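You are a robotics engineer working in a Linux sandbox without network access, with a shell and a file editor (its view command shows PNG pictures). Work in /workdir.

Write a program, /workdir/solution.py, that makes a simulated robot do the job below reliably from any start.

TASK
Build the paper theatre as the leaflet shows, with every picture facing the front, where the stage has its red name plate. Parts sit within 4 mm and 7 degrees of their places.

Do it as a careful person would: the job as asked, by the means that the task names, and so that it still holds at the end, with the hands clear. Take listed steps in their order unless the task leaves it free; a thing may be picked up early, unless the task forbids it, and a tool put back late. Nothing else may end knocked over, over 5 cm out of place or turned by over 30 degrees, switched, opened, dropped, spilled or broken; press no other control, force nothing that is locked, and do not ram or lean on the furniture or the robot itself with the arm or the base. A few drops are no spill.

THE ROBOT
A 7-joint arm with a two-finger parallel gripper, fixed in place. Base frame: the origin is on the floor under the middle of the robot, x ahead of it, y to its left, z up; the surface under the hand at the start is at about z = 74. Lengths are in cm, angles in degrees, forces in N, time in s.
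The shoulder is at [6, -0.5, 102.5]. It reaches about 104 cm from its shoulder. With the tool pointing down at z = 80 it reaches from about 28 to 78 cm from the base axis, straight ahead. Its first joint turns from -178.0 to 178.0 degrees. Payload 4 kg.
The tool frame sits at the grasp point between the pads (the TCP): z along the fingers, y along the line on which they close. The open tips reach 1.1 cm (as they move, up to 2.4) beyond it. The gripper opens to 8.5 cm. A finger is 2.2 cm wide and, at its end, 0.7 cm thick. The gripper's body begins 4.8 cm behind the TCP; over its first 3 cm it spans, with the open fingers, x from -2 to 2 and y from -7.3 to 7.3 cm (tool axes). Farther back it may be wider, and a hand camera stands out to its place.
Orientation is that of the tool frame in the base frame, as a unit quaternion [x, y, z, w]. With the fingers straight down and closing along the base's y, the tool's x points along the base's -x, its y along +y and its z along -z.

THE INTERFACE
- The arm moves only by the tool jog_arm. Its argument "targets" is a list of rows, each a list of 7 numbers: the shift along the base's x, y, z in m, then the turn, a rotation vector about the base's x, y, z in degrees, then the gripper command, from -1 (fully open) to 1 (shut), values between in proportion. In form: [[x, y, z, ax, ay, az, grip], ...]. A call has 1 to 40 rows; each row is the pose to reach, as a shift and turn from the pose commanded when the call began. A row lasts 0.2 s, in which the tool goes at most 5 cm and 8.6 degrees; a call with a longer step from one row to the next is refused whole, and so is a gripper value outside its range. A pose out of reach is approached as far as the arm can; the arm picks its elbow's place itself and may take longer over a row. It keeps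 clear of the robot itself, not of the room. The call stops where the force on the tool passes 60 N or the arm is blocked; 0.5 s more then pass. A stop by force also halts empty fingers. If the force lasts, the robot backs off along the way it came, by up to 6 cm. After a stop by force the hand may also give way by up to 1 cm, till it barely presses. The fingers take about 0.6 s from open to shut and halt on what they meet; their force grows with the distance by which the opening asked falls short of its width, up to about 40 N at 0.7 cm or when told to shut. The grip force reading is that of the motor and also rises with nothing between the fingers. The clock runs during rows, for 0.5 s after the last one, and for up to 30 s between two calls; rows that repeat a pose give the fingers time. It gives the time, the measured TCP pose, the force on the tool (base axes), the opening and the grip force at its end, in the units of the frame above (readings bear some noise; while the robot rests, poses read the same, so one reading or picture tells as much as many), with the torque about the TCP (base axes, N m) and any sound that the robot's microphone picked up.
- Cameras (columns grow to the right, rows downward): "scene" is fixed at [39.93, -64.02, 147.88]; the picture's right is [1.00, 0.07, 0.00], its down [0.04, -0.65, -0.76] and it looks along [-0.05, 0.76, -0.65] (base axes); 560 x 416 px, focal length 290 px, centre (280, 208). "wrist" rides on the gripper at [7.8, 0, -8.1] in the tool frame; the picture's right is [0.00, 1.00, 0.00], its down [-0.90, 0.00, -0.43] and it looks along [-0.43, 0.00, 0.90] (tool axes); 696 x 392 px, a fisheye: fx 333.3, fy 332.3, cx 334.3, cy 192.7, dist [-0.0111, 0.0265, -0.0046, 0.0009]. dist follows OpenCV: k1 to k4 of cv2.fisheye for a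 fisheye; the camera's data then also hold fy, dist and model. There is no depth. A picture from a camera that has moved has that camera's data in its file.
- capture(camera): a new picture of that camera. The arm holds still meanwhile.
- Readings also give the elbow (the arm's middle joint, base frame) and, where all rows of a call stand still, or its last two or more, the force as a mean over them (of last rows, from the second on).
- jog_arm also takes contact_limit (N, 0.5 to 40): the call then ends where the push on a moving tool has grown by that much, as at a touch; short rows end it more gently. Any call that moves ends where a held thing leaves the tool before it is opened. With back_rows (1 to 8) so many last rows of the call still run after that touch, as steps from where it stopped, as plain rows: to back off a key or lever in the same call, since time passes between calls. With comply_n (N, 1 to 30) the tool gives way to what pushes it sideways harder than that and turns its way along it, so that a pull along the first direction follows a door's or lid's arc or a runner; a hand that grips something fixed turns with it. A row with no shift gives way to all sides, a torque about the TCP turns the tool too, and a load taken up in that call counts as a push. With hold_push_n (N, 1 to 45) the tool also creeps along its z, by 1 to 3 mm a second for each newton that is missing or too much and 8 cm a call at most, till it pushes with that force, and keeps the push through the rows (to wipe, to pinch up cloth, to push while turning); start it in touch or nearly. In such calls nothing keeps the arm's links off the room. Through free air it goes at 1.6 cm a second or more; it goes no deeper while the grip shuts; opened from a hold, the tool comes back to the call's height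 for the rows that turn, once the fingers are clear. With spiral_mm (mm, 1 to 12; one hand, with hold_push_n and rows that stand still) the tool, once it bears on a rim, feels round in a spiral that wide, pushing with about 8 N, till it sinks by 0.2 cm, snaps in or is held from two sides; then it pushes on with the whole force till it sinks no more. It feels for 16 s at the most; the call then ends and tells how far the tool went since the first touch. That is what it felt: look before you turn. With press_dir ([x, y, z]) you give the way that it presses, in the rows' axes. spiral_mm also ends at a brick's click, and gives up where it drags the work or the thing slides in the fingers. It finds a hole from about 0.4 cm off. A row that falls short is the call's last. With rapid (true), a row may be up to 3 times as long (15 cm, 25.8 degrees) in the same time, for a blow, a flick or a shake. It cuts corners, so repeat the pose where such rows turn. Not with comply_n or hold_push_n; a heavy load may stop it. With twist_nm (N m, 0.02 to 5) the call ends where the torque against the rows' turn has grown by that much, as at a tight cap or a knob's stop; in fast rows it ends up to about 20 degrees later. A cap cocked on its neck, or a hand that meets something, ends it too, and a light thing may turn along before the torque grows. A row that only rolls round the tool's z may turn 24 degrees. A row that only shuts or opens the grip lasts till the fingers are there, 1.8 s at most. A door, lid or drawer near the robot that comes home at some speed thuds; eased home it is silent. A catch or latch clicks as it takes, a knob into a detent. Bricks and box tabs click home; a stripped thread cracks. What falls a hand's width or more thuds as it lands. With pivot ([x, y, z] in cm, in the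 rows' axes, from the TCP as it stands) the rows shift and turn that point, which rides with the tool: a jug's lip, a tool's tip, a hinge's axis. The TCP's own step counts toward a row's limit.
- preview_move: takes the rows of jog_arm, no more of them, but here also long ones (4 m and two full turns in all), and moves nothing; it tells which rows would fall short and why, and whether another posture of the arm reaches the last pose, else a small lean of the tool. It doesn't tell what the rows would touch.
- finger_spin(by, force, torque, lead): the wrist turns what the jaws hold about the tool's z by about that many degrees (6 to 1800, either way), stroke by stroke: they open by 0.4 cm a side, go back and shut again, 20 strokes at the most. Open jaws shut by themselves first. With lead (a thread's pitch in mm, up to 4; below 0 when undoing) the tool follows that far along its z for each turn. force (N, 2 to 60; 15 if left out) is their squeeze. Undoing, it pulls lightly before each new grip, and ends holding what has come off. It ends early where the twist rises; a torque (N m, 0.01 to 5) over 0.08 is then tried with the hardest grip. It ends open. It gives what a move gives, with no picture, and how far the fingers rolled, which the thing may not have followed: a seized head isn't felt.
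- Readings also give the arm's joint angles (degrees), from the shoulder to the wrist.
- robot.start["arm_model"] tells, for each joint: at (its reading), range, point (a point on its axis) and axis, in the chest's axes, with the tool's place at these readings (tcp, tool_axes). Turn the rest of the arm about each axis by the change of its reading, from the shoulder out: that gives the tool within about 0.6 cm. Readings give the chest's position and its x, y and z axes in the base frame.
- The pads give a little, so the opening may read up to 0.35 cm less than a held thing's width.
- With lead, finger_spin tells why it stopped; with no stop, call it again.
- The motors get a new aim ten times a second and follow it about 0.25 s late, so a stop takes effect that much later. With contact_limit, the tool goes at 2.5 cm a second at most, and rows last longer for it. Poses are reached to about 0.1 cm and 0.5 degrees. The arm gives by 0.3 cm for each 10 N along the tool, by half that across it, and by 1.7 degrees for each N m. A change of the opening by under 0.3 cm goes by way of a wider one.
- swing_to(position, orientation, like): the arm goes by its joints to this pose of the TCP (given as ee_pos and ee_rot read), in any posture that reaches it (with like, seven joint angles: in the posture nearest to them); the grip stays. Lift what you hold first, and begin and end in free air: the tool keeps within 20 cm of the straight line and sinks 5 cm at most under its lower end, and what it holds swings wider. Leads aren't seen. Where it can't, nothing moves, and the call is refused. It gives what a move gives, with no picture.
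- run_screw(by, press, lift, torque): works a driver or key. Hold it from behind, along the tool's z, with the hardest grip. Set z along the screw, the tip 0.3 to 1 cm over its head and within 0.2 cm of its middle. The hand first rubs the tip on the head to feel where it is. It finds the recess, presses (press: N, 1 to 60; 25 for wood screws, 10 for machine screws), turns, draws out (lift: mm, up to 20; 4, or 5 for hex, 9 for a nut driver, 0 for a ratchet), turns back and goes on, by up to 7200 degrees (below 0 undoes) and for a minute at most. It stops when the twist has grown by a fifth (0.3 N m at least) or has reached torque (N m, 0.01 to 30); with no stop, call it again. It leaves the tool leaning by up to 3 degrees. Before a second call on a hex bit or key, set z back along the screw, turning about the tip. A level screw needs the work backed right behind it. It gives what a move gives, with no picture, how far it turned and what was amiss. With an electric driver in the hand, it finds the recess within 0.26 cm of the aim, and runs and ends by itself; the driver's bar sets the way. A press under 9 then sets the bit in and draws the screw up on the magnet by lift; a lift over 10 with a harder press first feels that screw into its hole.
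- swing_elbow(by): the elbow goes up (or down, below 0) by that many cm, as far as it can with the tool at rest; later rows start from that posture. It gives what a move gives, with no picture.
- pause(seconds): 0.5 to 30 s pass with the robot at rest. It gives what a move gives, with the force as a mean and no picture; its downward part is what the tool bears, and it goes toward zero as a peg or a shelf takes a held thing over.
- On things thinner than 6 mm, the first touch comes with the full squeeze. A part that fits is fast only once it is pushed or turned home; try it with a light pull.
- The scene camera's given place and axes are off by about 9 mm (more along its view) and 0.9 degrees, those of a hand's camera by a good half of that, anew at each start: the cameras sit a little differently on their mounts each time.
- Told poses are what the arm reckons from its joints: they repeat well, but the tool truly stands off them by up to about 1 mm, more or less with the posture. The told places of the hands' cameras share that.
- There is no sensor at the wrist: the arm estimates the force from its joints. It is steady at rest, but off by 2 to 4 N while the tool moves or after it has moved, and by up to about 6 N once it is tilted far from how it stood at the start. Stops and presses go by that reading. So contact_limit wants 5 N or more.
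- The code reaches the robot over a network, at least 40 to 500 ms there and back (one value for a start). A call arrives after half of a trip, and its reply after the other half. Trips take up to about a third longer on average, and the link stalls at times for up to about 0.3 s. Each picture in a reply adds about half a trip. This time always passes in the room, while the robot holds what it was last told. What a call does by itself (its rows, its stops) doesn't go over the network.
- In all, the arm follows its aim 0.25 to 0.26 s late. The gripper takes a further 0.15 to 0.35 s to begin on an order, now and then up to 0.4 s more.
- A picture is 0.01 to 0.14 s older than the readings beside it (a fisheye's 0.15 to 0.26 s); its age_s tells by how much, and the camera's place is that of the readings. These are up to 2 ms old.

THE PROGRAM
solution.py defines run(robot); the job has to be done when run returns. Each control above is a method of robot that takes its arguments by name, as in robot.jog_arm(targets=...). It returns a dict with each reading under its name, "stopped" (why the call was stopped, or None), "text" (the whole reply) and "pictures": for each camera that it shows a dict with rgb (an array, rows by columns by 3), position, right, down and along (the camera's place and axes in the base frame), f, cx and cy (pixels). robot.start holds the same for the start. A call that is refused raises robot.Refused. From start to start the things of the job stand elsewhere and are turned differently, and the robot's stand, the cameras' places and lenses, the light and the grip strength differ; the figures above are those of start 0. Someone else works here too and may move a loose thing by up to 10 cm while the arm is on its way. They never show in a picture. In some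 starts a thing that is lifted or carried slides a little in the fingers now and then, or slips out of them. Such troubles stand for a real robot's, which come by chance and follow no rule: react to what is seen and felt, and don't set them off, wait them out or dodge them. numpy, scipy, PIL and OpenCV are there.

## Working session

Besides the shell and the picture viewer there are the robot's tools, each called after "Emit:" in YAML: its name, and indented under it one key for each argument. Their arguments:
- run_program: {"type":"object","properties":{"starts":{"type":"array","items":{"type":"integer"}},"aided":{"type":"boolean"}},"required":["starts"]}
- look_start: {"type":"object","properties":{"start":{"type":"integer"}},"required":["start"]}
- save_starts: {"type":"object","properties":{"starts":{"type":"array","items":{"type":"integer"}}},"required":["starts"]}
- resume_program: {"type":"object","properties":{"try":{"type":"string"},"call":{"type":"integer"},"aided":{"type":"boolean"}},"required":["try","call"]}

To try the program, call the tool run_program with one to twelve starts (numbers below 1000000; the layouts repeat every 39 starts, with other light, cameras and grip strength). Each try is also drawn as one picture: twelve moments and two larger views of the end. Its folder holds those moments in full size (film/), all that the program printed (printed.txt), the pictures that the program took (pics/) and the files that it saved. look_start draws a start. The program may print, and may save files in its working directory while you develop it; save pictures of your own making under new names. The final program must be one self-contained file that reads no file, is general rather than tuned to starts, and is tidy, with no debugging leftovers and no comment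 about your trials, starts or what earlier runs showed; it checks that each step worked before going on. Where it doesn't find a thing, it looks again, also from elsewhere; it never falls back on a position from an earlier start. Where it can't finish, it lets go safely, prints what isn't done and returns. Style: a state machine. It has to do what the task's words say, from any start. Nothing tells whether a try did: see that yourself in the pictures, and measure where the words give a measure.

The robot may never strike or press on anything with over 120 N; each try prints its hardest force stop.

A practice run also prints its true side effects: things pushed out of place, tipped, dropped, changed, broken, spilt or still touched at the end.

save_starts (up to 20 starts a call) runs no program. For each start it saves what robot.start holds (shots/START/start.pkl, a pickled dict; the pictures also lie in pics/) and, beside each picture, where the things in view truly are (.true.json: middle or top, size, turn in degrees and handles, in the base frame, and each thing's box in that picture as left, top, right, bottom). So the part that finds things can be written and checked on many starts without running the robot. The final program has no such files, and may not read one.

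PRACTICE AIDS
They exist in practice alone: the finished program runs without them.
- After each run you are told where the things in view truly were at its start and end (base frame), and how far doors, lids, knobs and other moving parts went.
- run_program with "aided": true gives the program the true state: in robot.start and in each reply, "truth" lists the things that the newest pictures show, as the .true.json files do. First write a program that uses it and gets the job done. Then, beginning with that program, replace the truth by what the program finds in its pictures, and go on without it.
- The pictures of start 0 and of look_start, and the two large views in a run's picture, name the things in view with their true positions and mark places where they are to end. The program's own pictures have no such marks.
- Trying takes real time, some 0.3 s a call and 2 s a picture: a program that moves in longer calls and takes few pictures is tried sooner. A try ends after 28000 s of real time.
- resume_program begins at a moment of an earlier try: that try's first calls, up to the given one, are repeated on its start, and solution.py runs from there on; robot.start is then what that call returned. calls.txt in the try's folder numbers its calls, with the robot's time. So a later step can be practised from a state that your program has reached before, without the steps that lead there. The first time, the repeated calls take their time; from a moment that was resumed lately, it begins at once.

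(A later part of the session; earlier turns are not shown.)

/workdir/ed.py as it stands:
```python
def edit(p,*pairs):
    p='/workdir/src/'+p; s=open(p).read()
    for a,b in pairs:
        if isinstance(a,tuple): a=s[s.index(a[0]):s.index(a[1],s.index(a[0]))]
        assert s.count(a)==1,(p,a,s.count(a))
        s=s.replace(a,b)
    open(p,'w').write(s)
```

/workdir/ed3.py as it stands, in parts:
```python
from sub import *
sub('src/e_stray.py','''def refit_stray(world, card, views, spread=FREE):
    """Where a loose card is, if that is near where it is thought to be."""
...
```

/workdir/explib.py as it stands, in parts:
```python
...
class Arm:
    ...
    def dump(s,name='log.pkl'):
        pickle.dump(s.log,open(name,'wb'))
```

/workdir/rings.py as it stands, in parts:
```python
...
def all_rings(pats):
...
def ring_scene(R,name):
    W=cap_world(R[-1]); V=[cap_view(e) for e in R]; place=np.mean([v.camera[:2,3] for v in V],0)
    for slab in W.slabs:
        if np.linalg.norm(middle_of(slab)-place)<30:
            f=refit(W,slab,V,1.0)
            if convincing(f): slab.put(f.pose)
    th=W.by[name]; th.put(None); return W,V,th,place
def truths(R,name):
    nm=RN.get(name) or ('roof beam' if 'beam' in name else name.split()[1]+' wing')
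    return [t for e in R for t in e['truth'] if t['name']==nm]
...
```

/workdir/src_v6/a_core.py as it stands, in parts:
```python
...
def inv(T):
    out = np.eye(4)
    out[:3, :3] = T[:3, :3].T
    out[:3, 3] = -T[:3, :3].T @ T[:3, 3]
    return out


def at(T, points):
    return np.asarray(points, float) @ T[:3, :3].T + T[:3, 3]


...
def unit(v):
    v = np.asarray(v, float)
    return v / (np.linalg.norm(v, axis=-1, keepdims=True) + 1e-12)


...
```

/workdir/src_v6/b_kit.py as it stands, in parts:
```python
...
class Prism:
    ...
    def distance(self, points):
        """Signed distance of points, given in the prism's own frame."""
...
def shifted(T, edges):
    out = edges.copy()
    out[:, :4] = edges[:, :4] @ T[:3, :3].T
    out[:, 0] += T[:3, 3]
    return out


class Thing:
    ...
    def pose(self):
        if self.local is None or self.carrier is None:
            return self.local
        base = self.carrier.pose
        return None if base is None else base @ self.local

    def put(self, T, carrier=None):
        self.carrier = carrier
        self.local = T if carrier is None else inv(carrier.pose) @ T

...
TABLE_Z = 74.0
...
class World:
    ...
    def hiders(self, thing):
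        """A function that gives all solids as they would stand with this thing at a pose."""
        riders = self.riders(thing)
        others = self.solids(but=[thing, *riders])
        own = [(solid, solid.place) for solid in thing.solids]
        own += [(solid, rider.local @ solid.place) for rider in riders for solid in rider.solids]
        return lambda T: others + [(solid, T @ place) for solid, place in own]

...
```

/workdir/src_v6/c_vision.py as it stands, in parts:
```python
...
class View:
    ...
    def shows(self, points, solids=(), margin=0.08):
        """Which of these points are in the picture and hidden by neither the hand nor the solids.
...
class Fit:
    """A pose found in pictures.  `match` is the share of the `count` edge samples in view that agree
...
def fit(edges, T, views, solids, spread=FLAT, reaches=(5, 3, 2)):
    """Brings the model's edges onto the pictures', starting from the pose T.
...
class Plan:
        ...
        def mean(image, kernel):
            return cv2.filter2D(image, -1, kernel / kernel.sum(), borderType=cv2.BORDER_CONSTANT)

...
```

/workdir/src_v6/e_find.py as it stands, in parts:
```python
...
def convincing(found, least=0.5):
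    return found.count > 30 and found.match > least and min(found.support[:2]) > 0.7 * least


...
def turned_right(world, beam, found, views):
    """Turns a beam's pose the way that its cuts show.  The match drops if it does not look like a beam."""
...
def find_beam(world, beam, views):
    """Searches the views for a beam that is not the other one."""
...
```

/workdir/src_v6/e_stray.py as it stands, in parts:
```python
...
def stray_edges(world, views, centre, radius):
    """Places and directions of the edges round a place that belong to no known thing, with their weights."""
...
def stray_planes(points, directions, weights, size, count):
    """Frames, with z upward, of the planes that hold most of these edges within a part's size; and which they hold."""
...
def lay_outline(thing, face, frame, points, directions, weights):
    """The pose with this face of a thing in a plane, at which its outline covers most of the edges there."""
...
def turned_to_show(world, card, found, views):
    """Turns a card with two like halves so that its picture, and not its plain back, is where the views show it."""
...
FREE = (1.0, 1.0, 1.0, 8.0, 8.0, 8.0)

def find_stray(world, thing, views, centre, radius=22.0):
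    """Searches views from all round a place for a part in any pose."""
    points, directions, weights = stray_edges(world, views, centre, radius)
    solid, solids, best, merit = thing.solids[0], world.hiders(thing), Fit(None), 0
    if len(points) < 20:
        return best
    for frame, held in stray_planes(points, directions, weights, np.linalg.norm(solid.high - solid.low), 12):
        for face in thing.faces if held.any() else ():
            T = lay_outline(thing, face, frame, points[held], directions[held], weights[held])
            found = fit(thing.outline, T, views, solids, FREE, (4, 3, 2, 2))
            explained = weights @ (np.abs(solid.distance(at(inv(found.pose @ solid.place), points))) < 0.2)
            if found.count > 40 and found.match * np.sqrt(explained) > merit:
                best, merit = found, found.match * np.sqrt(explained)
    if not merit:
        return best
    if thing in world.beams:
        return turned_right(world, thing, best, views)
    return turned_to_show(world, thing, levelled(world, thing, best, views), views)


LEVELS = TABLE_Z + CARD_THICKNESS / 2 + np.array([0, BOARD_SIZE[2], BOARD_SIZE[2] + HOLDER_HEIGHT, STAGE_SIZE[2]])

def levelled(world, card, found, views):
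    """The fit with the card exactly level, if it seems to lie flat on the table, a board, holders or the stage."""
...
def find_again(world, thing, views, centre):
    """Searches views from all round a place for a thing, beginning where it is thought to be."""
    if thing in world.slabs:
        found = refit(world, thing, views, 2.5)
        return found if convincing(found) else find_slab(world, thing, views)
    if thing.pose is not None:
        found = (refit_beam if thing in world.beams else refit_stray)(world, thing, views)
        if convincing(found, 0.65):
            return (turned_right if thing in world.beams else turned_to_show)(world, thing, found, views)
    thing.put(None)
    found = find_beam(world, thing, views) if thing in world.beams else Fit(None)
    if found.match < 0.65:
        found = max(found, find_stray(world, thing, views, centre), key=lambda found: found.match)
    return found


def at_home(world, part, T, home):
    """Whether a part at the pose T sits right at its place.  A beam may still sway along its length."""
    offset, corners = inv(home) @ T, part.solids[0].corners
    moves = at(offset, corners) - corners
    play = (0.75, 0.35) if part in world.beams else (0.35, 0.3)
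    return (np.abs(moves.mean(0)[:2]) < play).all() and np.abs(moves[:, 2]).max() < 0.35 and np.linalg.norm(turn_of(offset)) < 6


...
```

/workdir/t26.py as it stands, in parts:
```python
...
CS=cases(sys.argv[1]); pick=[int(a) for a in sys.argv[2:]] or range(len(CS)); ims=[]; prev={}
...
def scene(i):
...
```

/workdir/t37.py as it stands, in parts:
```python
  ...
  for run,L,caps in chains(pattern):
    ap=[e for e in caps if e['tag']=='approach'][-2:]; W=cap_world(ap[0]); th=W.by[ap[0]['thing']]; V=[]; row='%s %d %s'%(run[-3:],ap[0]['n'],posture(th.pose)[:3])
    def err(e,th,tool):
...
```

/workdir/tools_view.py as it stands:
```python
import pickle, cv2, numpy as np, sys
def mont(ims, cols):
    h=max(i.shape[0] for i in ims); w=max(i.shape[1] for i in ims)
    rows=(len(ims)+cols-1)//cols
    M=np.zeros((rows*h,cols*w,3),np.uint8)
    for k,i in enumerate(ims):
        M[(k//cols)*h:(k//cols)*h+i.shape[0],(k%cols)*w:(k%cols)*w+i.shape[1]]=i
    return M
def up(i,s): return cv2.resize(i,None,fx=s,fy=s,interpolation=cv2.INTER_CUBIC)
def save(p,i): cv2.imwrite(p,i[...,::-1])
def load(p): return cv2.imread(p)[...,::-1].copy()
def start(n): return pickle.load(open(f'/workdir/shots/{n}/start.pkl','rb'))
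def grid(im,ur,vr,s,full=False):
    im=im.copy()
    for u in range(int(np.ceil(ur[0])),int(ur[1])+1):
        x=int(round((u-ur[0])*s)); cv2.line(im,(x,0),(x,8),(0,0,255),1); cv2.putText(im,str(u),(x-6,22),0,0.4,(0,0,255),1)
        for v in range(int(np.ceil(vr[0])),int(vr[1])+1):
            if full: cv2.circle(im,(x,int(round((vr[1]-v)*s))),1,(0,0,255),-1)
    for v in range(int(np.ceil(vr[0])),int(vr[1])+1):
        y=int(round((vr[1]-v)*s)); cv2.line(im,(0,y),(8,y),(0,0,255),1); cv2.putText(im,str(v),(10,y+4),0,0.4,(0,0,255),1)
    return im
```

```bash
cd /workdir; cat t20.py; cat t26.py; cat drops.py; sed -n 1,200p dev.py
```

```text
# in-hand pose of the held thing by truth, per look: offset of true centre from belief, in the tool frame
from dev import *
RN={v:k for k,v in NAMES.items()}
def true_of(e,th):
    name=RN.get(th.name) or ('roof beam' if 'beam' in th.name else th.name.split()[1]+' wing')
    c=at(th.pose,(th.solids[0].low+th.solids[0].high)/2); ts=[t for t in e['truth'] or [] if t['name']==name]
    return (min(ts,key=lambda t:np.linalg.norm(c-t['centre'])),c) if ts else (None,c)
if __name__=='__main__':
  for run in sys.argv[1:]:
    L,C=runlog(run); print(run,'grip',np.median([e['state']['grip_force'] for e in C if e['tag']=='align'])); last=None; 
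    for e in C:
        W=cap_world(e); th=W.by.get(e['thing'])
        if th is None or getattr(th.carrier,'name','')!='arm': continue
        t,c=true_of(e,th)
        if t is None: continue
        d=W.by['arm'].pose[:3,:3].T@(np.array(t['centre'])-c); key=(e['thing'],)
        if last is None or last[0]!=key: last=(key,d,t['tilt']); 
        if np.linalg.norm(d-last[1])>0.22 or abs(t['tilt']-last[2])>=2 and 'beam' not in e['thing'] and e['tag']!='carry':
            print('  ',e['n'],e['tag'],e['thing'],'was',last[1].round(2),last[2],'now',d.round(2),'tilt',t['tilt']); last=(key,d,t['tilt'])
from drops import *
CS=cases(sys.argv[1]); pick=[int(a) for a in sys.argv[2:]] or range(len(CS)); ims=[]; prev={}
try: prev=pickle.load(open('strays.pkl','rb'))
except Exception: pass
def scene(i):
    run,name,caps,t=CS[i]; W=cap_world(caps[0]); V=[cap_view(e) for e in caps]
    for j in range(i):
        if CS[j][0]==run and (run,CS[j][1]) in prev: W.by[CS[j][1]].put(prev[run,CS[j][1]])
    for s in (W.stage,*W.boards.values()):
        near=nearest(V,s.pose[:3,3],3)
        f=refit(W,s,near,0.8) if near else Fit(None)
        if convincing(f): s.put(f.pose)
    return W,V,W.by[name],np.mean([v.camera[:2,3] for v in V],0)
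if __name__=='__main__':
  for i in pick:
    run,name,caps,t=CS[i]
    if not t or t['centre'][2]<70: continue
    W,V,th,centre=scene(i); t0=time.process_time(); f=find_stray(W,th,V,centre)
    if f.pose is None: print(i,name,'none'); continue
    c=at(f.pose,(th.solids[0].low+th.solids[0].high)/2); err=np.linalg.norm(c-t['centre']); tilt=np.degrees(np.arccos(f.pose[2,2]))
    print(i,name,'m%.2f n%d err %.2f tilt %.0f/%d front_z %.1f off %.0f cpu %.0f'%(f.match,f.count,err,tilt,t['tilt'],-f.pose[2,1],np.linalg.norm(centre-t['centre'][:2]),time.process_time()-t0),flush=True)
    if err<0.5: prev[run,name]=f.pose
  pickle.dump(prev,open('strays.pkl','wb'))
# deliberate drop cases: list of (run, name, captures, truth)
from t20 import *
def cases(pattern='017_*'):
    out=[]
    for d in sorted(glob.glob('/workdir/runs/'+pattern)):
        run=os.path.basename(d); L,C=runlog(run); cur=None
        for e in C:
            if e['tag']=='round':
                if cur is None: cur=[]; out.append([run,e['thing'],cur])
                cur.append(e)
            else: cur=None
    for c in out:
        run,name,caps=c; W=cap_world(caps[0]); th=W.by[name]
        tn=RN.get(name) or ('roof beam' if 'beam' in name else name.split()[1]+' wing')
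        ts={tuple(t['centre']):t for e in caps for t in e['truth'] if t['name']==tn}
        known=[at(o.pose,(o.solids[0].low+o.solids[0].high)/2) for o in W.things if o.pose is not None and o is not th and o.name.split()[-1]==name.split()[-1]]
        known+=[np.array(p[3]['centre']) for p in out if len(p)>3 and p[0]==run and p[3] and p[3]['name']==tn]
        ts=[t for t in ts.values() if all(np.linalg.norm(k-t['centre'])>1.5 for k in known)]
        c.append(ts[0] if ts else None)
    return out
if __name__=='__main__':
    ims=[]
    for i,(run,name,caps,t) in enumerate(cases(sys.argv[1])):
        print(i,run[4:],name,t and (t['centre'],t['tilt']),len(caps))
        if not t or t['centre'][2]<70: continue
        V=[cap_view(e) for e in caps]; v=min(V,key=lambda v:np.linalg.norm(v.project(np.array(t['centre']))-(334,140)))
        u=v.project(np.array(t['centre'])); im=cv2.getRectSubPix(np.clip(v.rgb,0,255).astype(np.uint8),(170,150),tuple(map(float,u)))
        ims.append(label(up(im,1.6),'%d %s'%(i,name)))
    save('v/a.png',mont(ims,6))
import glob, time, json, os
for _f in sorted(glob.glob('/workdir/src/[a-y]_*.py')): exec(compile(open(_f).read(),_f,'exec'))
from tools_view import *
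np.set_printoptions(precision=3,suppress=True,linewidth=200)
def view_of(p,state,mount):
    T=pose(state['ee_pos']); T[:3,:3]=told_tool_axes(p); return View(p,T,state['width'],mount)
def draw(view,items,s=2):
    im=up(np.clip(view.rgb,0,255).astype(np.uint8),s)
    for edges,T,solids in items:
        tr=Trace(view,edges,T,solids,2)
        if not len(tr.uv): continue
        o,c=tr.peaks()
        for uv,oo,cc in zip(tr.uv,o,c):
            cv2.circle(im,tuple(int(round(x)) for x in (uv+.5)*s-.5),1,(0,255,0) if abs(oo)<1 and cc>.4 else (255,0,255),-1)
    return im
def truth_of(n):
    T={}
    for c in ('scene','wrist'):
        for t in json.load(open(f'/workdir/shots/{n%39}/pics/000_{c}.true.json'))['things']: T[(t['name'],tuple(t['centre']))]=t
    return list(T.values())
def dataset(n,run='011'):
    L=pickle.load(open(f'/workdir/runs/{run}_start{n}/log.pkl','rb')); mount=told_mount()
    V=[view_of(r['pictures']['wrist'],r['state'],mount) for r in L]
    for v,r in zip(V,L): v.tag=r['tag']
    T={}
    for r in L:
        for t in r['truth'] or []: T[t['name'] if 'beam' not in t['name'] and 'wing' not in t['name'] else (t['name'],round(t['centre'][0]),round(t['centre'][1]))]=t
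    return V,T,mount
DS=(2,4,5,8,15,19,20,22,25,28,35,49)
def beam_truth(t):
    return flat(*t['centre'],t['yaw']+90)
NAMES={'fountain figure':'fountain','armchair figure':'armchair','flower urn figure':'flower urn','dancer figure':'dancer','footlight strip':'footlights','garden backdrop':'backdrop','stage arch':'arch','roof crest':'crest'}
_G={}
def true_world(n):
    W=World(); T=truth_of(n)
    for t in T:
        if t['name']=='theatre stage': W.stage.put(flat(*t['centre'][:2],74,t['yaw']))
        if t['name'] in NAMES:
            c=W.card[NAMES[t['name']]]
            if c.board.pose is None: c.board.put(flat(*t['centre'][:2],74.8,t['yaw'])@inv(c.rack))
    for b,t in zip(W.beams,[t for t in T if t['name']=='roof beam']):
        b.put(beam_truth(t)@pose(turn=(t['tilt'] if t['tilt']>60 else 0,0,0)))
    for b,T in zip(W.beams,pickle.load(open('/workdir/beams.pkl','rb')).get(n%39,())): b.put(T)
    W.leaflet.put(W.stage.pose@pose((0,0,-200)))
    for c in W.cards+W.beams:
        if c.name not in _G: _G[c.name]=(face_grasps if c in W.cards else beam_grasps)(c)
        c.grasps=_G[c.name]
    return W
def describe(tr):
    if not tr: return 'NONE'
    g=tr.grasp.tool; tip=at(g,(0,0,2.4))
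    return ('skew ' if len(tr.grasp.slacks)==1 else '')+'%s c%.1f tip(%.1f %.1f %.1f) dir%s op%.1f/%.1f'%(tr.thing.name,tr.cost,*tip,np.round(g[:3,2],1).tolist(),tr.pick_opening,tr.release_opening)
def plan_image(W,title='',S=5.0,extra=()):
    im=np.full((int(120*S),int(85*S),3),255,np.uint8)
    P=lambda p:(int((p[0]-10)*S),int((75-p[1])*S))
    for r in (50,60,70): cv2.circle(im,P(SHOULDER),int(r*S),(200,200,255),1)
    for th in W.things:
        if th.pose is None or th.pose[2,3]<0: continue
        for s,T in th.placed_solids():
            c=at(T,list(product(*zip(s.low,s.high)))); h=cv2.convexHull(np.array([P(p) for p in c]))
            cv2.polylines(im,[h],True,(200,0,0) if th in W.beams else (0,120,0) if th in W.cards else (0,0,0),1)
        if th in W.beams: cv2.putText(im,th.name[0]+posture(th.pose)[0],P(at(th.pose,(-7,0,0))),0,.4,(200,0,0),1)
    cv2.circle(im,P(at(W.stage.pose,(0,-8.4,0))),3,(255,0,0),-1)
    cv2.putText(im,title,(5,20),0,.7,(0,0,0),2)
    return im
class Rec: pass
def runlog(run):
    d=glob.glob(f'/workdir/runs/{run}*')[0]; L=pickle.load(open(d+'/log.pkl','rb'))
    pics=sorted(glob.glob(d+'/pics/*.png')); pics=[p for p in pics if not os.path.basename(p).startswith('000')]
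    caps=[e for e in L if e['call']=='capture']
    for e,p in zip(caps,pics): e['png']=p
    return L,caps
def cap_view(e,mount=None):
    p=dict(e['lens']); p['rgb']=load(e['png']); return view_of(p,e['state'],e['mount'].copy() if mount is None else mount)
def cap_world(e):
    W=World(); arm=Rec(); arm.pose=cap_view(e).tool; arm.name='arm'; by={t.name:t for t in W.things}; by['arm']=arm; by['table']=W.table
    for t in W.things:
        t.local,c=e['belief'][t.name]; t.carrier=by[c] if c else None
    W.by=by
    return W
def label(im,t):
    im=im.copy(); cv2.putText(im,t,(5,18),0,.6,(255,0,0),2); return im
```

```bash
cd /workdir; cat > t49.py <<'EOF'
# features of all stray candidates, true and false
from rings import *
def coverage(world,thing,T,views,points,directions):
    edges=shifted(T,thing.outline); solids=world.hiders(thing)(T)
    seen=sum(v.shows(edges[:,0]+0.12*unit(edges[:,2]+edges[:,3]),solids).astype(int) for v in views)>=3
    gaps,index=cKDTree(points).query(edges[:,0],k=4)
    along=np.abs((directions[index]*edges[:,None,1]).sum(2))
    hit=((gaps<0.3)&(along>0.8)).any(1)
    return hit[seen].mean() if seen.any() else 0, hit.mean(), seen.mean()
def sunk(world,thing,T):
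    P=at(T,thing.outline[:,0]); d=P[:,2]-TABLE_Z
    for s,Q in world.solids(but=[thing,world.leaflet]): d=np.minimum(d,s.distance(at(inv(Q),P)))
    return (d<-0.2).mean(), d.min()
def cands(W,thing,views,E,ts):
    points,directions,weights=E; out=[]
    solid,solids=thing.solids[0],W.hiders(thing)
    if len(points)<20: return out
    for frame,held in stray_planes(points,directions,weights,np.linalg.norm(solid.high-solid.low),12):
        for face in thing.faces if held.any() else ():
            T=lay_outline(thing,face,frame,points[held],directions[held],weights[held])
            f=fit(thing.outline,T,views,solids,FREE,(4,3,2,2))
            ex=weights@(np.abs(solid.distance(at(inv(f.pose@solid.place),points)))<0.2)
            c=at(f.pose,(solid.low+solid.high)/2)
            err=min([np.linalg.norm(c-t['centre']) for t in ts]+[99])
            out.append(dict(T=f.pose,match=f.match,count=f.count,ex=ex,err=err,cov=coverage(W,thing,f.pose,views,points,directions),sunk=sunk(W,thing,f.pose),support=f.support))
    return out
if __name__=='__main__':
    k=int(sys.argv[1]); E={**pickle.load(open('v/edges0.pkl','rb')),**pickle.load(open('v/edges1.pkl','rb'))}; out={}
    for run,name,R in list(all_rings(['028_*','029_*','034_*']))[k::2]:
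        W,V,th,place=ring_scene(R,name); ts=truths(R,name)
        out[run,R[0]['n'],name]=(cands(W,th,V,E[run,R[0]['n']],ts),min([np.linalg.norm(place-t['centre'][:2]) for t in ts]+[99]))
        pickle.dump(out,open('v/cand%d.pkl'%k,'wb'))
    sys.argv=['','017_*']
    import t26
    for i in range(k,len(t26.CS),2):
        run,name,caps,t=t26.CS[i]; W,V,th,centre=t26.scene(i); th.put(None)
        out[run,i,name]=(cands(W,th,V,stray_edges(W,V,centre,22.0),[t] if t else []),np.linalg.norm(centre-t['centre'][:2]) if t else 99)
        pickle.dump(out,open('v/cand%d.pkl'%k,'wb'))
    print('done')
EOF
export OMP_NUM_THREADS=1 OPENBLAS_NUM_THREADS=1; (timeout 1500 python3 t49.py 0 > v/t49_0.txt 2>&1 &) ; (timeout 1500 python3 t49.py 1 > v/t49_1.txt 2>&1 &) ; sleep 240; cat v/t49_*.txt; python3 -c "
import pickle
print([len(pickle.load(open('v/cand%d.pkl'%k,'rb'))) for k in (0,1)])"
```

```text
[32, 31]
```

```bash
cd /workdir; sleep 120; cat v/t49_*.txt; cat > t50.py <<'EOF'
import pickle, numpy as np
D={**pickle.load(open('v/cand0.pkl','rb')),**pickle.load(open('v/cand1.pkl','rb'))}
f=lambda c:'m%.2f ex%5.1f cov%.2f/%.2f/%.2f sunk%.2f'%(c['match'],c['ex'],*c['cov'],c['sunk'][0]) if c else ' '*43
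for k in sorted(D):
    C,off=D[k]; C=[c for c in C if c['count']>40]
    merit=lambda c:c['match']*np.sqrt(c['ex'])
    T=[c for c in C if c['err']<0.6]; F=[c for c in C if c['err']>=0.6]
    t=max(T,key=merit) if T else None; x=max(F,key=lambda c:c['match']+c['cov'][0]) if F else None
    print('%-12s%4d %-9s off%3.0f | %s | %s %s'%(k[0][:3]+k[0][9:],k[1],k[2][:9],off,f(t),f(x),'e%.1f'%x['err'] if x else ''))
EOF
python3 t50.py
```

```text
017123         0 flower ur off  3 | m0.62 ex 22.9 cov0.79/0.79/1.00 sunk0.00 | m0.60 ex 11.0 cov0.23/0.13/0.42 sunk0.53 e17.7
017123         1 left tree off 10 | m0.75 ex 77.4 cov0.59/0.56/0.86 sunk0.00 | m0.53 ex 30.2 cov0.74/0.47/0.50 sunk0.00 e10.3
017123         2 left colu off 13 |                                             | m0.59 ex 12.8 cov0.63/0.17/0.12 sunk0.00 e85.4
017123         4 first bea off  3 | m0.76 ex 90.3 cov0.78/0.59/0.74 sunk0.00 | m0.46 ex 71.7 cov0.58/0.43/0.74 sunk0.00 e0.6
028157       350 first bea off  0 | m0.91 ex 87.6 cov0.54/0.52/0.97 sunk0.00 | m0.43 ex 22.7 cov0.74/0.23/0.31 sunk0.63 e8.3
028158       411 second be off  1 | m0.73 ex 50.0 cov0.45/0.41/0.91 sunk0.00 | m0.28 ex 38.3 cov0.82/0.38/0.46 sunk0.51 e18.6
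028158       437 second be off  0 | m0.47 ex 32.1 cov0.38/0.27/0.72 sunk0.00 | m0.31 ex 39.3 cov0.76/0.35/0.46 sunk0.51 e18.6
028158       463 second be off  0 | m0.73 ex 50.8 cov0.42/0.38/0.91 sunk0.00 | m0.30 ex 29.9 cov0.76/0.34/0.45 sunk0.56 e21.9
028158       489 second be off  0 | m0.73 ex 52.1 cov0.49/0.44/0.91 sunk0.00 | m0.24 ex 36.6 cov0.80/0.37/0.46 sunk0.53 e18.4
028158       519 second be off  0 | m0.74 ex 54.2 cov0.48/0.44/0.91 sunk0.00 | m0.27 ex 35.3 cov0.77/0.35/0.46 sunk0.51 e18.5
028159       386 second be off  0 | m0.90 ex 91.2 cov0.54/0.52/0.97 sunk0.00 | m0.32 ex 38.9 cov0.81/0.40/0.49 sunk0.37 e14.7
028159       405 second be off  0 | m0.89 ex 93.5 cov0.54/0.52/0.97 sunk0.00 | m0.32 ex 38.9 cov0.83/0.41/0.49 sunk0.33 e13.9
028159       424 second be off  0 | m0.77 ex 86.4 cov0.54/0.52/0.97 sunk0.00 | m0.33 ex 37.5 cov0.79/0.37/0.47 sunk0.52 e15.8
028160       292 first bea off  4 | m0.79 ex 87.2 cov0.79/0.60/0.75 sunk0.00 | m0.61 ex 17.2 cov0.47/0.19/0.38 sunk0.59 e10.4
028161       253 right col off  7 | m0.81 ex 43.1 cov0.92/0.92/1.00 sunk0.19 | m0.66 ex 51.7 cov0.57/0.45/0.72 sunk0.62 e20.3
028161       288 right col off  1 | m0.80 ex 41.9 cov0.91/0.91/1.00 sunk0.00 | m0.69 ex 17.2 cov0.92/0.32/0.35 sunk0.05 e6.2
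028161       327 right col off  0 |                                             | m0.48 ex 50.3 cov0.66/0.59/0.74 sunk0.42 e10.7
028161       361 right col off  0 | m0.79 ex 47.6 cov0.85/0.74/0.75 sunk0.19 | m0.55 ex 42.9 cov0.56/0.54/0.89 sunk0.00 e1.7
028161       411 first bea off  0 | m0.92 ex 82.0 cov0.59/0.57/0.97 sunk0.00 | m0.77 ex 42.5 cov0.61/0.18/0.25 sunk0.52 e12.2
028162        69 armchair  off 11 | m0.65 ex 24.9 cov0.72/0.60/0.78 sunk0.23 | m0.55 ex  9.1 cov0.23/0.26/0.69 sunk0.07 e29.2
028162        84 armchair  off  0 | m0.59 ex 19.6 cov0.67/0.54/0.75 sunk0.45 | m0.40 ex  9.0 cov0.47/0.17/0.36 sunk0.62 e11.4
028162        99 armchair  off  8 | m0.58 ex 31.2 cov0.73/0.70/0.94 sunk0.14 | m0.45 ex 13.2 cov0.23/0.12/0.54 sunk0.33 e12.2
028162       125 armchair  off  1 | m0.58 ex 19.1 cov0.66/0.52/0.76 sunk0.40 | m0.27 ex 20.4 cov0.46/0.43/0.82 sunk0.17 e11.0
028162       151 armchair  off  1 | m0.57 ex 17.6 cov0.63/0.47/0.74 sunk0.45 | m0.34 ex  5.6 cov0.37/0.15/0.36 sunk0.41 e10.0
028162       188 armchair  off  0 | m0.64 ex 41.5 cov0.90/0.88/0.98 sunk0.02 | m0.34 ex 10.1 cov0.35/0.22/0.53 sunk0.23 e17.3
028162       234 armchair  off  0 | m0.65 ex 24.7 cov0.82/0.62/0.77 sunk0.27 | m0.41 ex  6.8 cov0.52/0.29/0.43 sunk0.30 e19.1
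028162       270 armchair  off  0 | m0.73 ex 26.5 cov0.89/0.70/0.77 sunk0.27 | m0.56 ex 10.8 cov0.42/0.22/0.44 sunk0.21 e14.4
029163       236 left colu off  0 | m0.82 ex 47.3 cov0.85/0.75/0.87 sunk0.05 | m0.65 ex 44.4 cov0.63/0.63/1.00 sunk0.00 e0.9
029164       245 left colu off  0 | m0.76 ex 47.8 cov0.91/0.81/0.86 sunk0.04 | m0.62 ex 44.0 cov0.66/0.66/1.00 sunk0.00 e0.9
029164       417 first bea off  0 | m0.56 ex 46.0 cov0.37/0.34/0.74 sunk0.00 | m0.63 ex  3.6 cov0.73/0.16/0.14 sunk0.54 e4.9
034172        79 armchair  off 11 | m0.57 ex 32.7 cov0.76/0.65/0.78 sunk0.22 | m0.41 ex 21.0 cov0.38/0.38/1.00 sunk0.00 e21.2
034172        94 armchair  off  8 | m0.56 ex 36.8 cov0.75/0.75/1.00 sunk0.00 | m0.94 ex  1.6 cov0.26/0.06/0.16 sunk0.62 e14.2
034172       120 armchair  off  0 | m0.56 ex 22.1 cov0.68/0.53/0.77 sunk0.42 | m0.49 ex  9.1 cov0.39/0.37/0.70 sunk0.00 e18.9
034172       135 armchair  off 14 | m0.60 ex 25.2 cov0.81/0.71/0.76 sunk0.25 | m0.36 ex  8.2 cov0.38/0.20/0.53 sunk0.65 e20.3
034172       150 armchair  off  0 | m0.57 ex 20.9 cov0.69/0.53/0.76 sunk0.42 | m0.28 ex 16.6 cov0.55/0.31/0.53 sunk0.50 e16.6
034172       165 armchair  off 10 | m0.53 ex 24.8 cov0.73/0.58/0.75 sunk0.28 | m0.31 ex 10.1 cov0.46/0.26/0.31 sunk0.24 e14.1
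034172       180 armchair  off 13 | m0.64 ex 27.1 cov0.76/0.66/0.77 sunk0.24 | m0.36 ex 20.5 cov0.42/0.32/0.71 sunk0.18 e1.4
034172       195 armchair  off  0 | m0.55 ex 21.0 cov0.64/0.48/0.76 sunk0.42 | m0.45 ex 16.4 cov0.33/0.31/0.67 sunk0.00 e20.7
034172       210 armchair  off 15 | m0.60 ex 33.6 cov0.72/0.73/0.88 sunk0.05 | m0.38 ex 15.0 cov0.38/0.32/0.74 sunk0.32 e23.8
034172       225 armchair  off  0 | m0.55 ex 20.0 cov0.70/0.54/0.75 sunk0.39 | m0.32 ex 12.1 cov0.51/0.23/0.44 sunk0.27 e10.4
034172       240 armchair  off 16 | m0.59 ex 24.0 cov0.71/0.55/0.70 sunk0.24 | m0.54 ex  5.7 cov0.51/0.25/0.47 sunk0.45 e12.5
034172       255 armchair  off  0 | m0.56 ex 23.9 cov0.71/0.57/0.76 sunk0.42 | m0.39 ex  6.1 cov0.63/0.30/0.47 sunk0.17 e12.4
034172       270 armchair  off 26 |                                             | m0.48 ex 18.0 cov0.52/0.35/0.62 sunk0.00 e40.8
034172       285 armchair  off 29 |                                             | m0.33 ex  6.1 cov0.45/0.22/0.37 sunk0.22 e37.2
034172       300 armchair  off 35 |                                             | m0.56 ex 10.5 cov0.72/0.28/0.30 sunk0.19 e37.0
034172       315 armchair  off 31 |                                             | m0.35 ex  7.9 cov0.31/0.25/0.82 sunk0.50 e23.3
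034172       330 armchair  off 35 |                                             | m0.32 ex  6.2 cov0.40/0.28/0.68 sunk0.42 e22.0
034172       344 armchair  off 42 |                                             | m0.44 ex 24.2 cov0.53/0.36/0.66 sunk0.00 e48.4
034172       359 armchair  off 48 |                                             | m0.58 ex 10.4 cov0.74/0.38/0.32 sunk0.00 e53.6
034172       617 armchair  off 48 |                                             | m0.23 ex 19.2 cov0.44/0.43/0.60 sunk0.23 e58.4
034172       631 armchair  off 48 |                                             | m0.26 ex 22.2 cov0.63/0.39/0.50 sunk0.17 e41.7
034172       646 armchair  off 42 |                                             | m0.64 ex  9.1 cov0.39/0.17/0.45 sunk0.41 e49.2
034172       661 armchair  off 47 |                                             | m0.26 ex 14.9 cov0.60/0.34/0.50 sunk0.28 e41.7
034172       676 armchair  off 29 |                                             | m0.32 ex 17.9 cov0.46/0.28/0.53 sunk0.37 e23.8
034172       691 armchair  off 30 |                                             | m0.35 ex 10.3 cov0.41/0.28/0.34 sunk0.20 e44.9
034172       706 armchair  off 29 |                                             | m0.41 ex 21.4 cov0.45/0.27/0.53 sunk0.33 e23.4
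034172       721 armchair  off 26 |                                             | m0.28 ex 11.1 cov0.49/0.38/0.68 sunk0.00 e23.0
034172       736 armchair  off 20 |                                             | m0.54 ex 11.5 cov0.37/0.19/0.34 sunk0.42 e19.4
034172       751 armchair  off 48 |                                             | m0.33 ex  8.7 cov0.47/0.28/0.50 sunk0.29 e51.1
034172       766 armchair  off 42 |                                             | m0.25 ex 12.7 cov0.53/0.33/0.63 sunk0.10 e45.1
034172       781 armchair  off 49 |                                             | m0.50 ex  9.5 cov0.80/0.33/0.29 sunk0.17 e38.5
034172       796 armchair  off 10 | m0.55 ex 22.9 cov0.57/0.48/0.85 sunk0.06 | m0.30 ex  9.9 cov0.54/0.37/0.54 sunk0.25 e8.4
034172       811 armchair  off  0 | m0.60 ex 11.3 cov0.51/0.31/0.57 sunk0.30 | m0.29 ex  8.5 cov0.41/0.28/0.48 sunk0.40 e8.3
034172       826 armchair  off 13 | m0.61 ex 14.7 cov0.52/0.41/0.61 sunk0.26 | m0.49 ex 15.0 cov0.29/0.24/0.69 sunk0.00 e17.9
034172       841 armchair  off  0 | m0.53 ex 18.5 cov0.49/0.42/0.82 sunk0.07 | m0.30 ex 13.8 cov0.48/0.42/0.61 sunk0.26 e7.7
034173       301 first bea off  0 | m0.84 ex 70.0 cov0.53/0.49/0.93 sunk0.00 | m0.31 ex 37.7 cov0.81/0.39/0.48 sunk0.49 e6.9
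034173       328 first bea off  0 | m0.85 ex 72.7 cov0.56/0.53/0.94 sunk0.00 | m0.43 ex 18.5 cov0.82/0.19/0.22 sunk0.78 e14.1
034173       377 second be off  8 | m0.49 ex 46.3 cov0.49/0.35/0.72 sunk0.16 | m0.55 ex 61.8 cov0.55/0.39/0.70 sunk0.03 e1.2
034174       339 crest     off  2 | m0.81 ex 52.9 cov0.98/0.98/0.96 sunk0.00 | m0.59 ex 28.9 cov0.52/0.27/0.52 sunk0.45 e3.1
034174       383 crest     off 11 | m0.70 ex 43.5 cov0.58/0.48/0.81 sunk0.04 | m0.42 ex 20.1 cov0.34/0.35/0.77 sunk0.22 e17.6
034174       397 crest     off  0 | m0.78 ex125.6 cov0.90/0.90/1.00 sunk0.00 | m0.41 ex 36.3 cov0.39/0.36/0.46 sunk0.37 e8.3
034174       453 crest     off 40 |                                             | m0.64 ex 21.3 cov0.61/0.37/0.36 sunk0.00 e82.3
034174       468 crest     off 34 |                                             | m0.40 ex 32.9 cov0.58/0.37/0.65 sunk0.55 e83.6
034174       483 crest     off 45 |                                             | m0.59 ex 48.0 cov0.27/0.41/0.76 sunk0.00 e93.4
034174       498 crest     off 54 |                                             | m0.69 ex 34.6 cov0.77/0.41/0.48 sunk0.26 e91.2
034174       512 crest     off 54 |                                             | m0.65 ex 32.3 cov0.73/0.39/0.48 sunk0.25 e91.3
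034174       527 crest     off 54 |                                             | m0.65 ex 29.3 cov0.76/0.42/0.50 sunk0.34 e91.2
034174       542 crest     off 54 |                                             | m0.47 ex 36.6 cov0.59/0.38/0.60 sunk0.32 e92.0
034175       157 backdrop  off  0 | m0.92 ex 99.3 cov0.89/0.74/0.74 sunk0.03 | m0.45 ex 55.2 cov0.48/0.23/0.45 sunk0.07 e7.7
```

```bash
cd /workdir; cp -r src src_v7; cat > /tmp/e1.py <<'EOF'
from ed import edit
edit('e_stray.py',
(('def find_stray(world, thing, views, centre, radius=22.0):','LEVELS = TABLE_Z'),'''def witnessed(world, thing, T, views, points, directions):
    """The share of a thing's outline at this pose that runs along stray edges, less if it would be sunk in others."""
    outline, solids = shifted(T, thing.outline), world.hiders(thing)(T)
    places = outline[:, 0]
    seen = sum(view.shows(places + 0.12 * unit(outline[:, 2] + outline[:, 3]), solids) * 1 for view in views) >= 3
    gaps, index = cKDTree(points).query(places, k=4)
    met = ((gaps < 0.3) & (np.abs((directions[index] * outline[:, None, 1]).sum(2)) > 0.8)).any(1)
    depth = np.min([places[:, 2] - TABLE_Z] + [solid.distance(at(inv(P), places)) for solid, P in world.solids(but=[thing])], 0)
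    return np.mean(seen & met) * np.mean(depth > -0.38) ** 2


def find_stray(world, thing, views, centre, guesses):
    """Searches views from all round a place for a part in any pose."""
    points, directions, weights = stray_edges(world, views, centre, 22.0)
    solid, solids = thing.solids[0], world.hiders(thing)
    if len(points) < 20:
        return Fit(None)
    starts = [lay_outline(thing, face, frame, points[held], directions[held], weights[held])
              for frame, held in stray_planes(points, directions, weights, np.linalg.norm(solid.high - solid.low), 12)
              for face in thing.faces if held.any()]
    fits = [fit(thing.outline, T, views, solids, FREE, (4, 3, 2, 2)) for T in guesses + starts]
    if thing in world.cards:
        fits = [levelled(world, thing, found, views) for found in fits]
    merits = [found.match * witnessed(world, thing, found.pose, views, points, directions) for found in fits]
    if not any(merits):
        return Fit(None)
    best = fits[np.argmax(merits)]
    if thing in world.beams:
        return turned_right(world, thing, best, views)
    best.match = np.sqrt(max(merits) / 0.8)
    return turned_to_show(world, thing, best, views)


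'''),
(('    if thing.pose is not None:\n        found = (refit_beam','def at_home'),'''    guesses = []
    if thing.pose is not None:
        found = (refit_beam if thing in world.beams else refit_stray)(world, thing, views)
        if convincing(found, 0.65):
            return (turned_right if thing in world.beams else turned_to_show)(world, thing, found, views)
        guesses.append(found.pose)
    thing.put(None)
    found = find_beam(world, thing, views) if thing in world.beams else Fit(None)
    if found.match < 0.65:
        found = max(found, find_stray(world, thing, views, centre, guesses), key=lambda found: found.match)
    return found


'''))
EOF
cat ed.py; python3 /tmp/e1.py; sed -n '/^def witnessed/,/^def levelled/p' src/e_stray.py | tail -12
cat > t51.py <<'EOF'
from rings import *
import dev
k=int(sys.argv[1]); E={**pickle.load(open('v/edges0.pkl','rb')),**pickle.load(open('v/edges1.pkl','rb'))}
G=find_stray.__globals__; real=stray_edges
def show(tag,th,f,ts,place):
    if f.pose is None: print(tag,'none'); return
    c=at(f.pose,(th.solids[0].low+th.solids[0].high)/2); err=min([np.linalg.norm(c-t['centre']) for t in ts]+[99]); off=min([np.linalg.norm(place-t['centre'][:2]) for t in ts]+[99])
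    print(tag,'off%.0f m%.2f e%.1f'%(off,f.match,err),'BAD' if (err>0.6)==(f.match>=0.5) and (off<18 or f.match>=.5) else '',flush=True)
for run,name,R in list(all_rings(['028_*','029_*','034_*']))[k::2]:
    W,V,th,place=ring_scene(R,name); G['stray_edges']=lambda *a:E[run,R[0]['n']]
    show('%s %d %s'%(run[9:],R[0]['n'],name[:6]),th,find_stray(W,th,V,place,[]),truths(R,name),place)
G['stray_edges']=real
sys.argv=['','017_*']
import t26
for i in range(k,len(t26.CS),2):
    run,name,caps,t=t26.CS[i]; W,V,th,centre=t26.scene(i); th.put(None)
    show('%s %d %s'%(run[9:],i,name[:6]),th,find_stray(W,th,V,centre,[]),[t] if t else [],centre)
EOF
cat v/t49_*.txt; pgrep -f t49.py
```

```text
def edit(p,*pairs):
    p='/workdir/src/'+p; s=open(p).read()
    for a,b in pairs:
        if isinstance(a,tuple): a=s[s.index(a[0]):s.index(a[1],s.index(a[0]))]
        assert s.count(a)==1,(p,a,s.count(a))
        s=s.replace(a,b)
    open(p,'w').write(s)
        return Fit(None)
    best = fits[np.argmax(merits)]
    if thing in world.beams:
        return turned_right(world, thing, best, views)
    best.match = np.sqrt(max(merits) / 0.8)
    return turned_to_show(world, thing, best, views)


LEVELS = TABLE_Z + CARD_THICKNESS / 2 + np.array([0, BOARD_SIZE[2], BOARD_SIZE[2] + HOLDER_HEIGHT, STAGE_SIZE[2]])


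def levelled(world, card, found, views):
8528
8530
8531
8533
```

```bash
cd /workdir; pkill -f t49.py; export OMP_NUM_THREADS=1 OPENBLAS_NUM_THREADS=1; (timeout 1500 python3 t51.py 0 > v/t51_0.txt 2>&1 &) ; (timeout 1500 python3 t51.py 1 > v/t51_1.txt 2>&1 &) ; cat t32.py; cat ex5.py; cat auto.py; cat ex6.py; cat ex8.py; cat rs.sh
```

```text
# calls lo..hi of a run, with belief vs truth at looks; saves pictures of the looks to v/a.png
from t20 import *
run,lo,hi=sys.argv[1],int(sys.argv[2]),int(sys.argv[3]); L,C=runlog(run); ims=[]
for e in L:
    if not lo<=e['n']<=hi: continue
    s=e['state']
    if e['call']=='capture':
        W=cap_world(e); th=W.by.get(e['thing'] or e['lost'][0]); v=cap_view(e)
        t,c=true_of(e,th) if th.pose is not None else (None,None)
        print(e['n'],e['tag'],'look',t and ((np.array(t['centre'])-c).round(2).tolist(),'tilt',t['tilt'],round(np.degrees(np.arccos(th.pose[2,2]))),'yaw',t['yaw'],round(yaw_of(th.pose))))
        if e['tag']!='search' or len(sys.argv)>4:
            im=draw(v,[(th.outline,th.pose,W.hiders(th)(th.pose))] if th.pose is not None else [],1); ims.append(label(im[:,130:560],'%d %s'%(e['n'],e['tag'])))
    elif e['tag']!='search': print(e['n'],e['tag'],len(e['kw'].get('targets',[])),s['ee_pos'],'w',s['width'],'g',s['grip_force'],'F',s['ft_force'],(s['stopped'] or '')[:30])
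if ims: save('v/a.png',mont(ims[:12],4 if len(ims)>3 else len(ims)))

def ring(job, centre, z=97.0, radius=13.0):
    az = bearing(tool_pose((*centre, z), 0)); out = []
    obstacles = Obstacles(job.world, None)
    yaws = az - 30 - 60 * np.arange(6)
    if job.arm.reading['joint angles'][6] < 0: yaws = yaws[::-1]
    for yaw in yaws:
        T = camera_pose((*(centre - radius * heading(yaw)), z + 8), yaw)
        while obstacles.clearance(within_reach(T, 0.6), 8.5) < 0.55: T = raised(T, 2.0)
        out.append(within_reach(raised(T, 1.0), 0.6))
    return out
class DropJob(Job):
    def drop(self, rng):
        arm = self.arm; goal = self.transfer.carrier.pose @ self.transfer.goal @ inv(self.held.local)
        climb, end = self.overhead(arm.pose), self.overhead(goal)[-1]
        line = [P for P in plumb_line(raised(goal, 3), end[2, 3] - 1.0)[::-1]]
        poses = arm.path([*climb, climb[-1], end, *line], 4.5, 8.0)
        far = np.cumsum([0] + [np.linalg.norm((b - a)[:3, 3]) + 0.5 for a, b in zip(poses, poses[1:])])
        k = int(np.searchsorted(far, rng.uniform(0, far[-1] * 0.92)))
        if k > 20: arm.jog(poses[:k - 10]); poses = poses[k - 10:]; k = 10
        O = arm.pose; part = poses[:k + 3]; w = self.transfer.grasp.width
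        rows = [[*((T[:3, 3] - O[:3, 3]) / 100).tolist(), *turn_of(T @ inv(O)).tolist(), 1.0 if i < k else 1 - 2 * (w + 0.9) / 8.53] for i, T in enumerate(part + part[-1:] * 3)]
        arm.held_width = None; arm.take(arm.robot.jog_arm(targets=rows)); arm.opening = w + 0.9
        self.held.put(None); self.held = None
        return part[min(k + 1, len(part) - 1)][:2, 3]
    def round(self, centre):
        poses = ring(self, centre)
        self.travel(poses[0]); self.arm.set_fingers(8.53)
        for T in poses:
            self.arm.move(T); self.arm.look()
def run(robot):
    job = DropJob(robot); W = job.world; rng = np.random.default_rng(int(abs(robot.start['ee_pos'][1]) * 1000))
    state = job.survey
    while state != job.choose: state = state()
    for thing in W.cards[:-1] + W.beams + [W.crest]:
        try:
            if thing in W.beams:
                if posture(thing.pose) != 'upright': continue
                side = 1 if thing is W.beams[0] else -1
                job.transfer = best_transfer(W, thing, [(W.stage, beam_seat(side), 0)])
            else: job.transfer = card_transfer(W, thing)
            if not job.transfer: continue
            state = job.approach
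            while state not in (job.carry, job.choose): state = state()
            if state == job.choose: continue
            if thing in W.beams or thing is W.crest or rng.random() < 0.5:
                job.round(job.drop(rng))
            else:
                while state not in (job.verify, job.choose):
                    state = state()
                    if job.misses > 2: raise Blocked()
        except (Blocked, Moved, Slipped, Unfinished, robot.Refused) as why:
            print(thing.name, type(why).__name__, end=' ')
            job.arm.held_width = None
            if job.held: job.held.put(None); job.held = None
            job.arm.set_fingers(job.arm.width + 1.0)
            if isinstance(why, Slipped): job.round(job.arm.pose[:2, 3])

import pickle, glob, os
def _which(robot, pattern):
    best = (1e9,)
    for d in glob.glob('/workdir/runs/' + pattern):
        if not os.path.exists(d + '/log.pkl'): continue
        for e in pickle.load(open(d + '/log.pkl', 'rb')):
            s = e['state']
            gap = abs(s['clock'] - robot.start['clock']) / 30 + np.abs(np.array(s['ee_pos']) - robot.start['ee_pos']).sum()
            if e['call'] != 'capture' and gap < best[0]: best = (gap, os.path.basename(d), e['n'])
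    return best[1:]

import pickle
def restore(robot, run, n):
    L = pickle.load(open(f'/workdir/runs/{run}/log.pkl', 'rb'))
    e = [e for e in L if e['call'] == 'capture' and e['n'] <= n + 1][-1]
    job = Job(robot); by = {t.name: t for t in job.world.things}; by['arm'] = job.arm; by['table'] = job.world.table
    for t in job.world.things:
        t.local, c = e['belief'][t.name]; t.carrier = by[c] if c else None
    job.arm.mount[:] = e['mount']; job.calibrated = True; job.by = by
    job.arm.grip = [x for x in L if x['call'] == 'jog_arm' and x['n'] <= n][-1]['kw']['targets'][-1][6]
    return job, e
def run(robot):
    RUN, robot.n = _which(robot, '017_*')
    job, e = restore(robot, RUN, robot.n); W = job.world; thing = job.by[e['thing']]
    for (r, name), T in pickle.load(open('/workdir/strays.pkl', 'rb')).items():
        if r == RUN and job.by[name].pose is None and name != thing.name: job.by[name].put(T, W.table)
    def only(world):
        tr = card_onward(world, thing) if thing in W.cards else beam_onward(world, thing, [beam_seat(1)])
        print('{%s}' % (tr and '%s %s w%.1f c%.0f' % ('seat' if tr.goal.final else tr.goal.carrier.name[:5], tr.grasp.on_rim, tr.grasp.width, tr.cost)), end='')
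        return tr
    globals()['next_transfer'] = only
    choose = job.choose
    job.choose = lambda: job.finish if thing.carrier is W.stage or job.tries[f'pick up the {thing.name}'] >= 5 else choose
    job.work(job.lose(thing, [job.arm.pose[:2, 3]]))

import pickle
def restore(robot, run, n):
    L = pickle.load(open(f'/workdir/runs/{run}/log.pkl', 'rb'))
    e = [e for e in L if e['call'] == 'capture' and e['n'] <= n + 1][-1]
    job = Job(robot); by = {t.name: t for t in job.world.things}; by['arm'] = job.arm; by['table'] = job.world.table
    for t in job.world.things:
        t.local, c = e['belief'][t.name]; t.carrier = by[c] if c else None
    job.arm.mount[:] = e['mount']; job.calibrated = True; job.by = by; _LAST[:] = [job]
    job.arm.grip = [x for x in L if x['call'] == 'jog_arm' and x['n'] <= n][-1]['kw']['targets'][-1][6]
    tr = e.get('tr')
    if tr:
        g = Grasp(tr['tool'], tr['width'], 0, on_rim=tr['rim']); g.entry = tr['entry']
        job.transfer = Transfer(by[e['thing']], g, Goal(by[tr['carrier']], tr['goal'], tr['depth'], final=tr['final']), tr['openings'], 0)
        if job.transfer.thing.carrier is job.arm:
            job.held = job.transfer.thing; job.origin = (None, None, job.arm.pose); job.arm.least_width = 0.45 * tr['width']
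    return job, e
def leans(job):
    job.arm.look(); T = _LOG[-1]['truth']; S = inv(job.world.stage.pose); side = np.sign(job.transfer.goal.local[0, 3]); out = ''
    for nm, y in (('stage arch', -4.4), ('column wing', 1.4), ('tree wing', 4.2), ('garden backdrop', 7.0)):
        ps = [at(S, t['centre']) for t in T if t['name'] == nm]; ps = [p for p in ps if p[0] * side > -2]
        out += ' %.1f' % ((ps[0][1] - y) * 2.1) if ps else ' --'
    b = max((t for t in T if t['name'] == 'roof beam'), key=lambda t: t['centre'][2])
    return out + ' t%d' % b['tilt']
def attempt(job):
    job.misses = 0; state = job.align
    while state not in (job.release, job.put_back): state = state()
    return state == job.release
def run(robot):
    job, e = restore(robot, RUN, _N0); arm = job.arm; thing = job.held; goal = job.transfer.goal; seat = goal.local
    def spot(y, h, tilt=0): return job.tool_at(pose((0, y, 0)) @ seat @ pose(turn=(0, tilt, 0)), h)
    for pre, tilt, other in ((0, 0, 0), (0.5, 0, 0), (-0.5, 0, 0), (0.5, 5, -0.5), (0.5, -5, -0.5), (-0.5, 5, 0.5), (-0.5, -5, 0.5), (0, 5, 0.5), (0, -5, 0.5), (0, 5, -0.5), (0, -5, -0.5), (0, 0, 0)):
        if job.tries['x']:
            arm.feel(spot(pre, 0.1), spot(pre, 1.4), step=0.25)
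            if tilt:
                arm.move(spot(pre * 0.9, 1.9, tilt)); arm.feel(spot(pre * 0.9, 1.05, tilt), spot(other, 1.05, tilt), spot(other, 1.9, tilt), step=0.25)
            arm.move(spot(0, 2.4), step=0.7)
        job.tries['x'] += 1
        before = leans(job); ok = attempt(job)
        print(before, '>', ok, job.misses, leans(job), max(t['centre'][2] for t in _LOG[-1]['truth'] if t['name'] == 'roof beam'))
        if not ok: break
#!/bin/bash
# usage: rs.sh run call -> build a resume driver
cd /workdir && printf "\nRUN='$1'; _N0=$2\n" > v/cfg.py && ./build.sh v/cfg.py ${3:-ex6.py} z_dev.py
```

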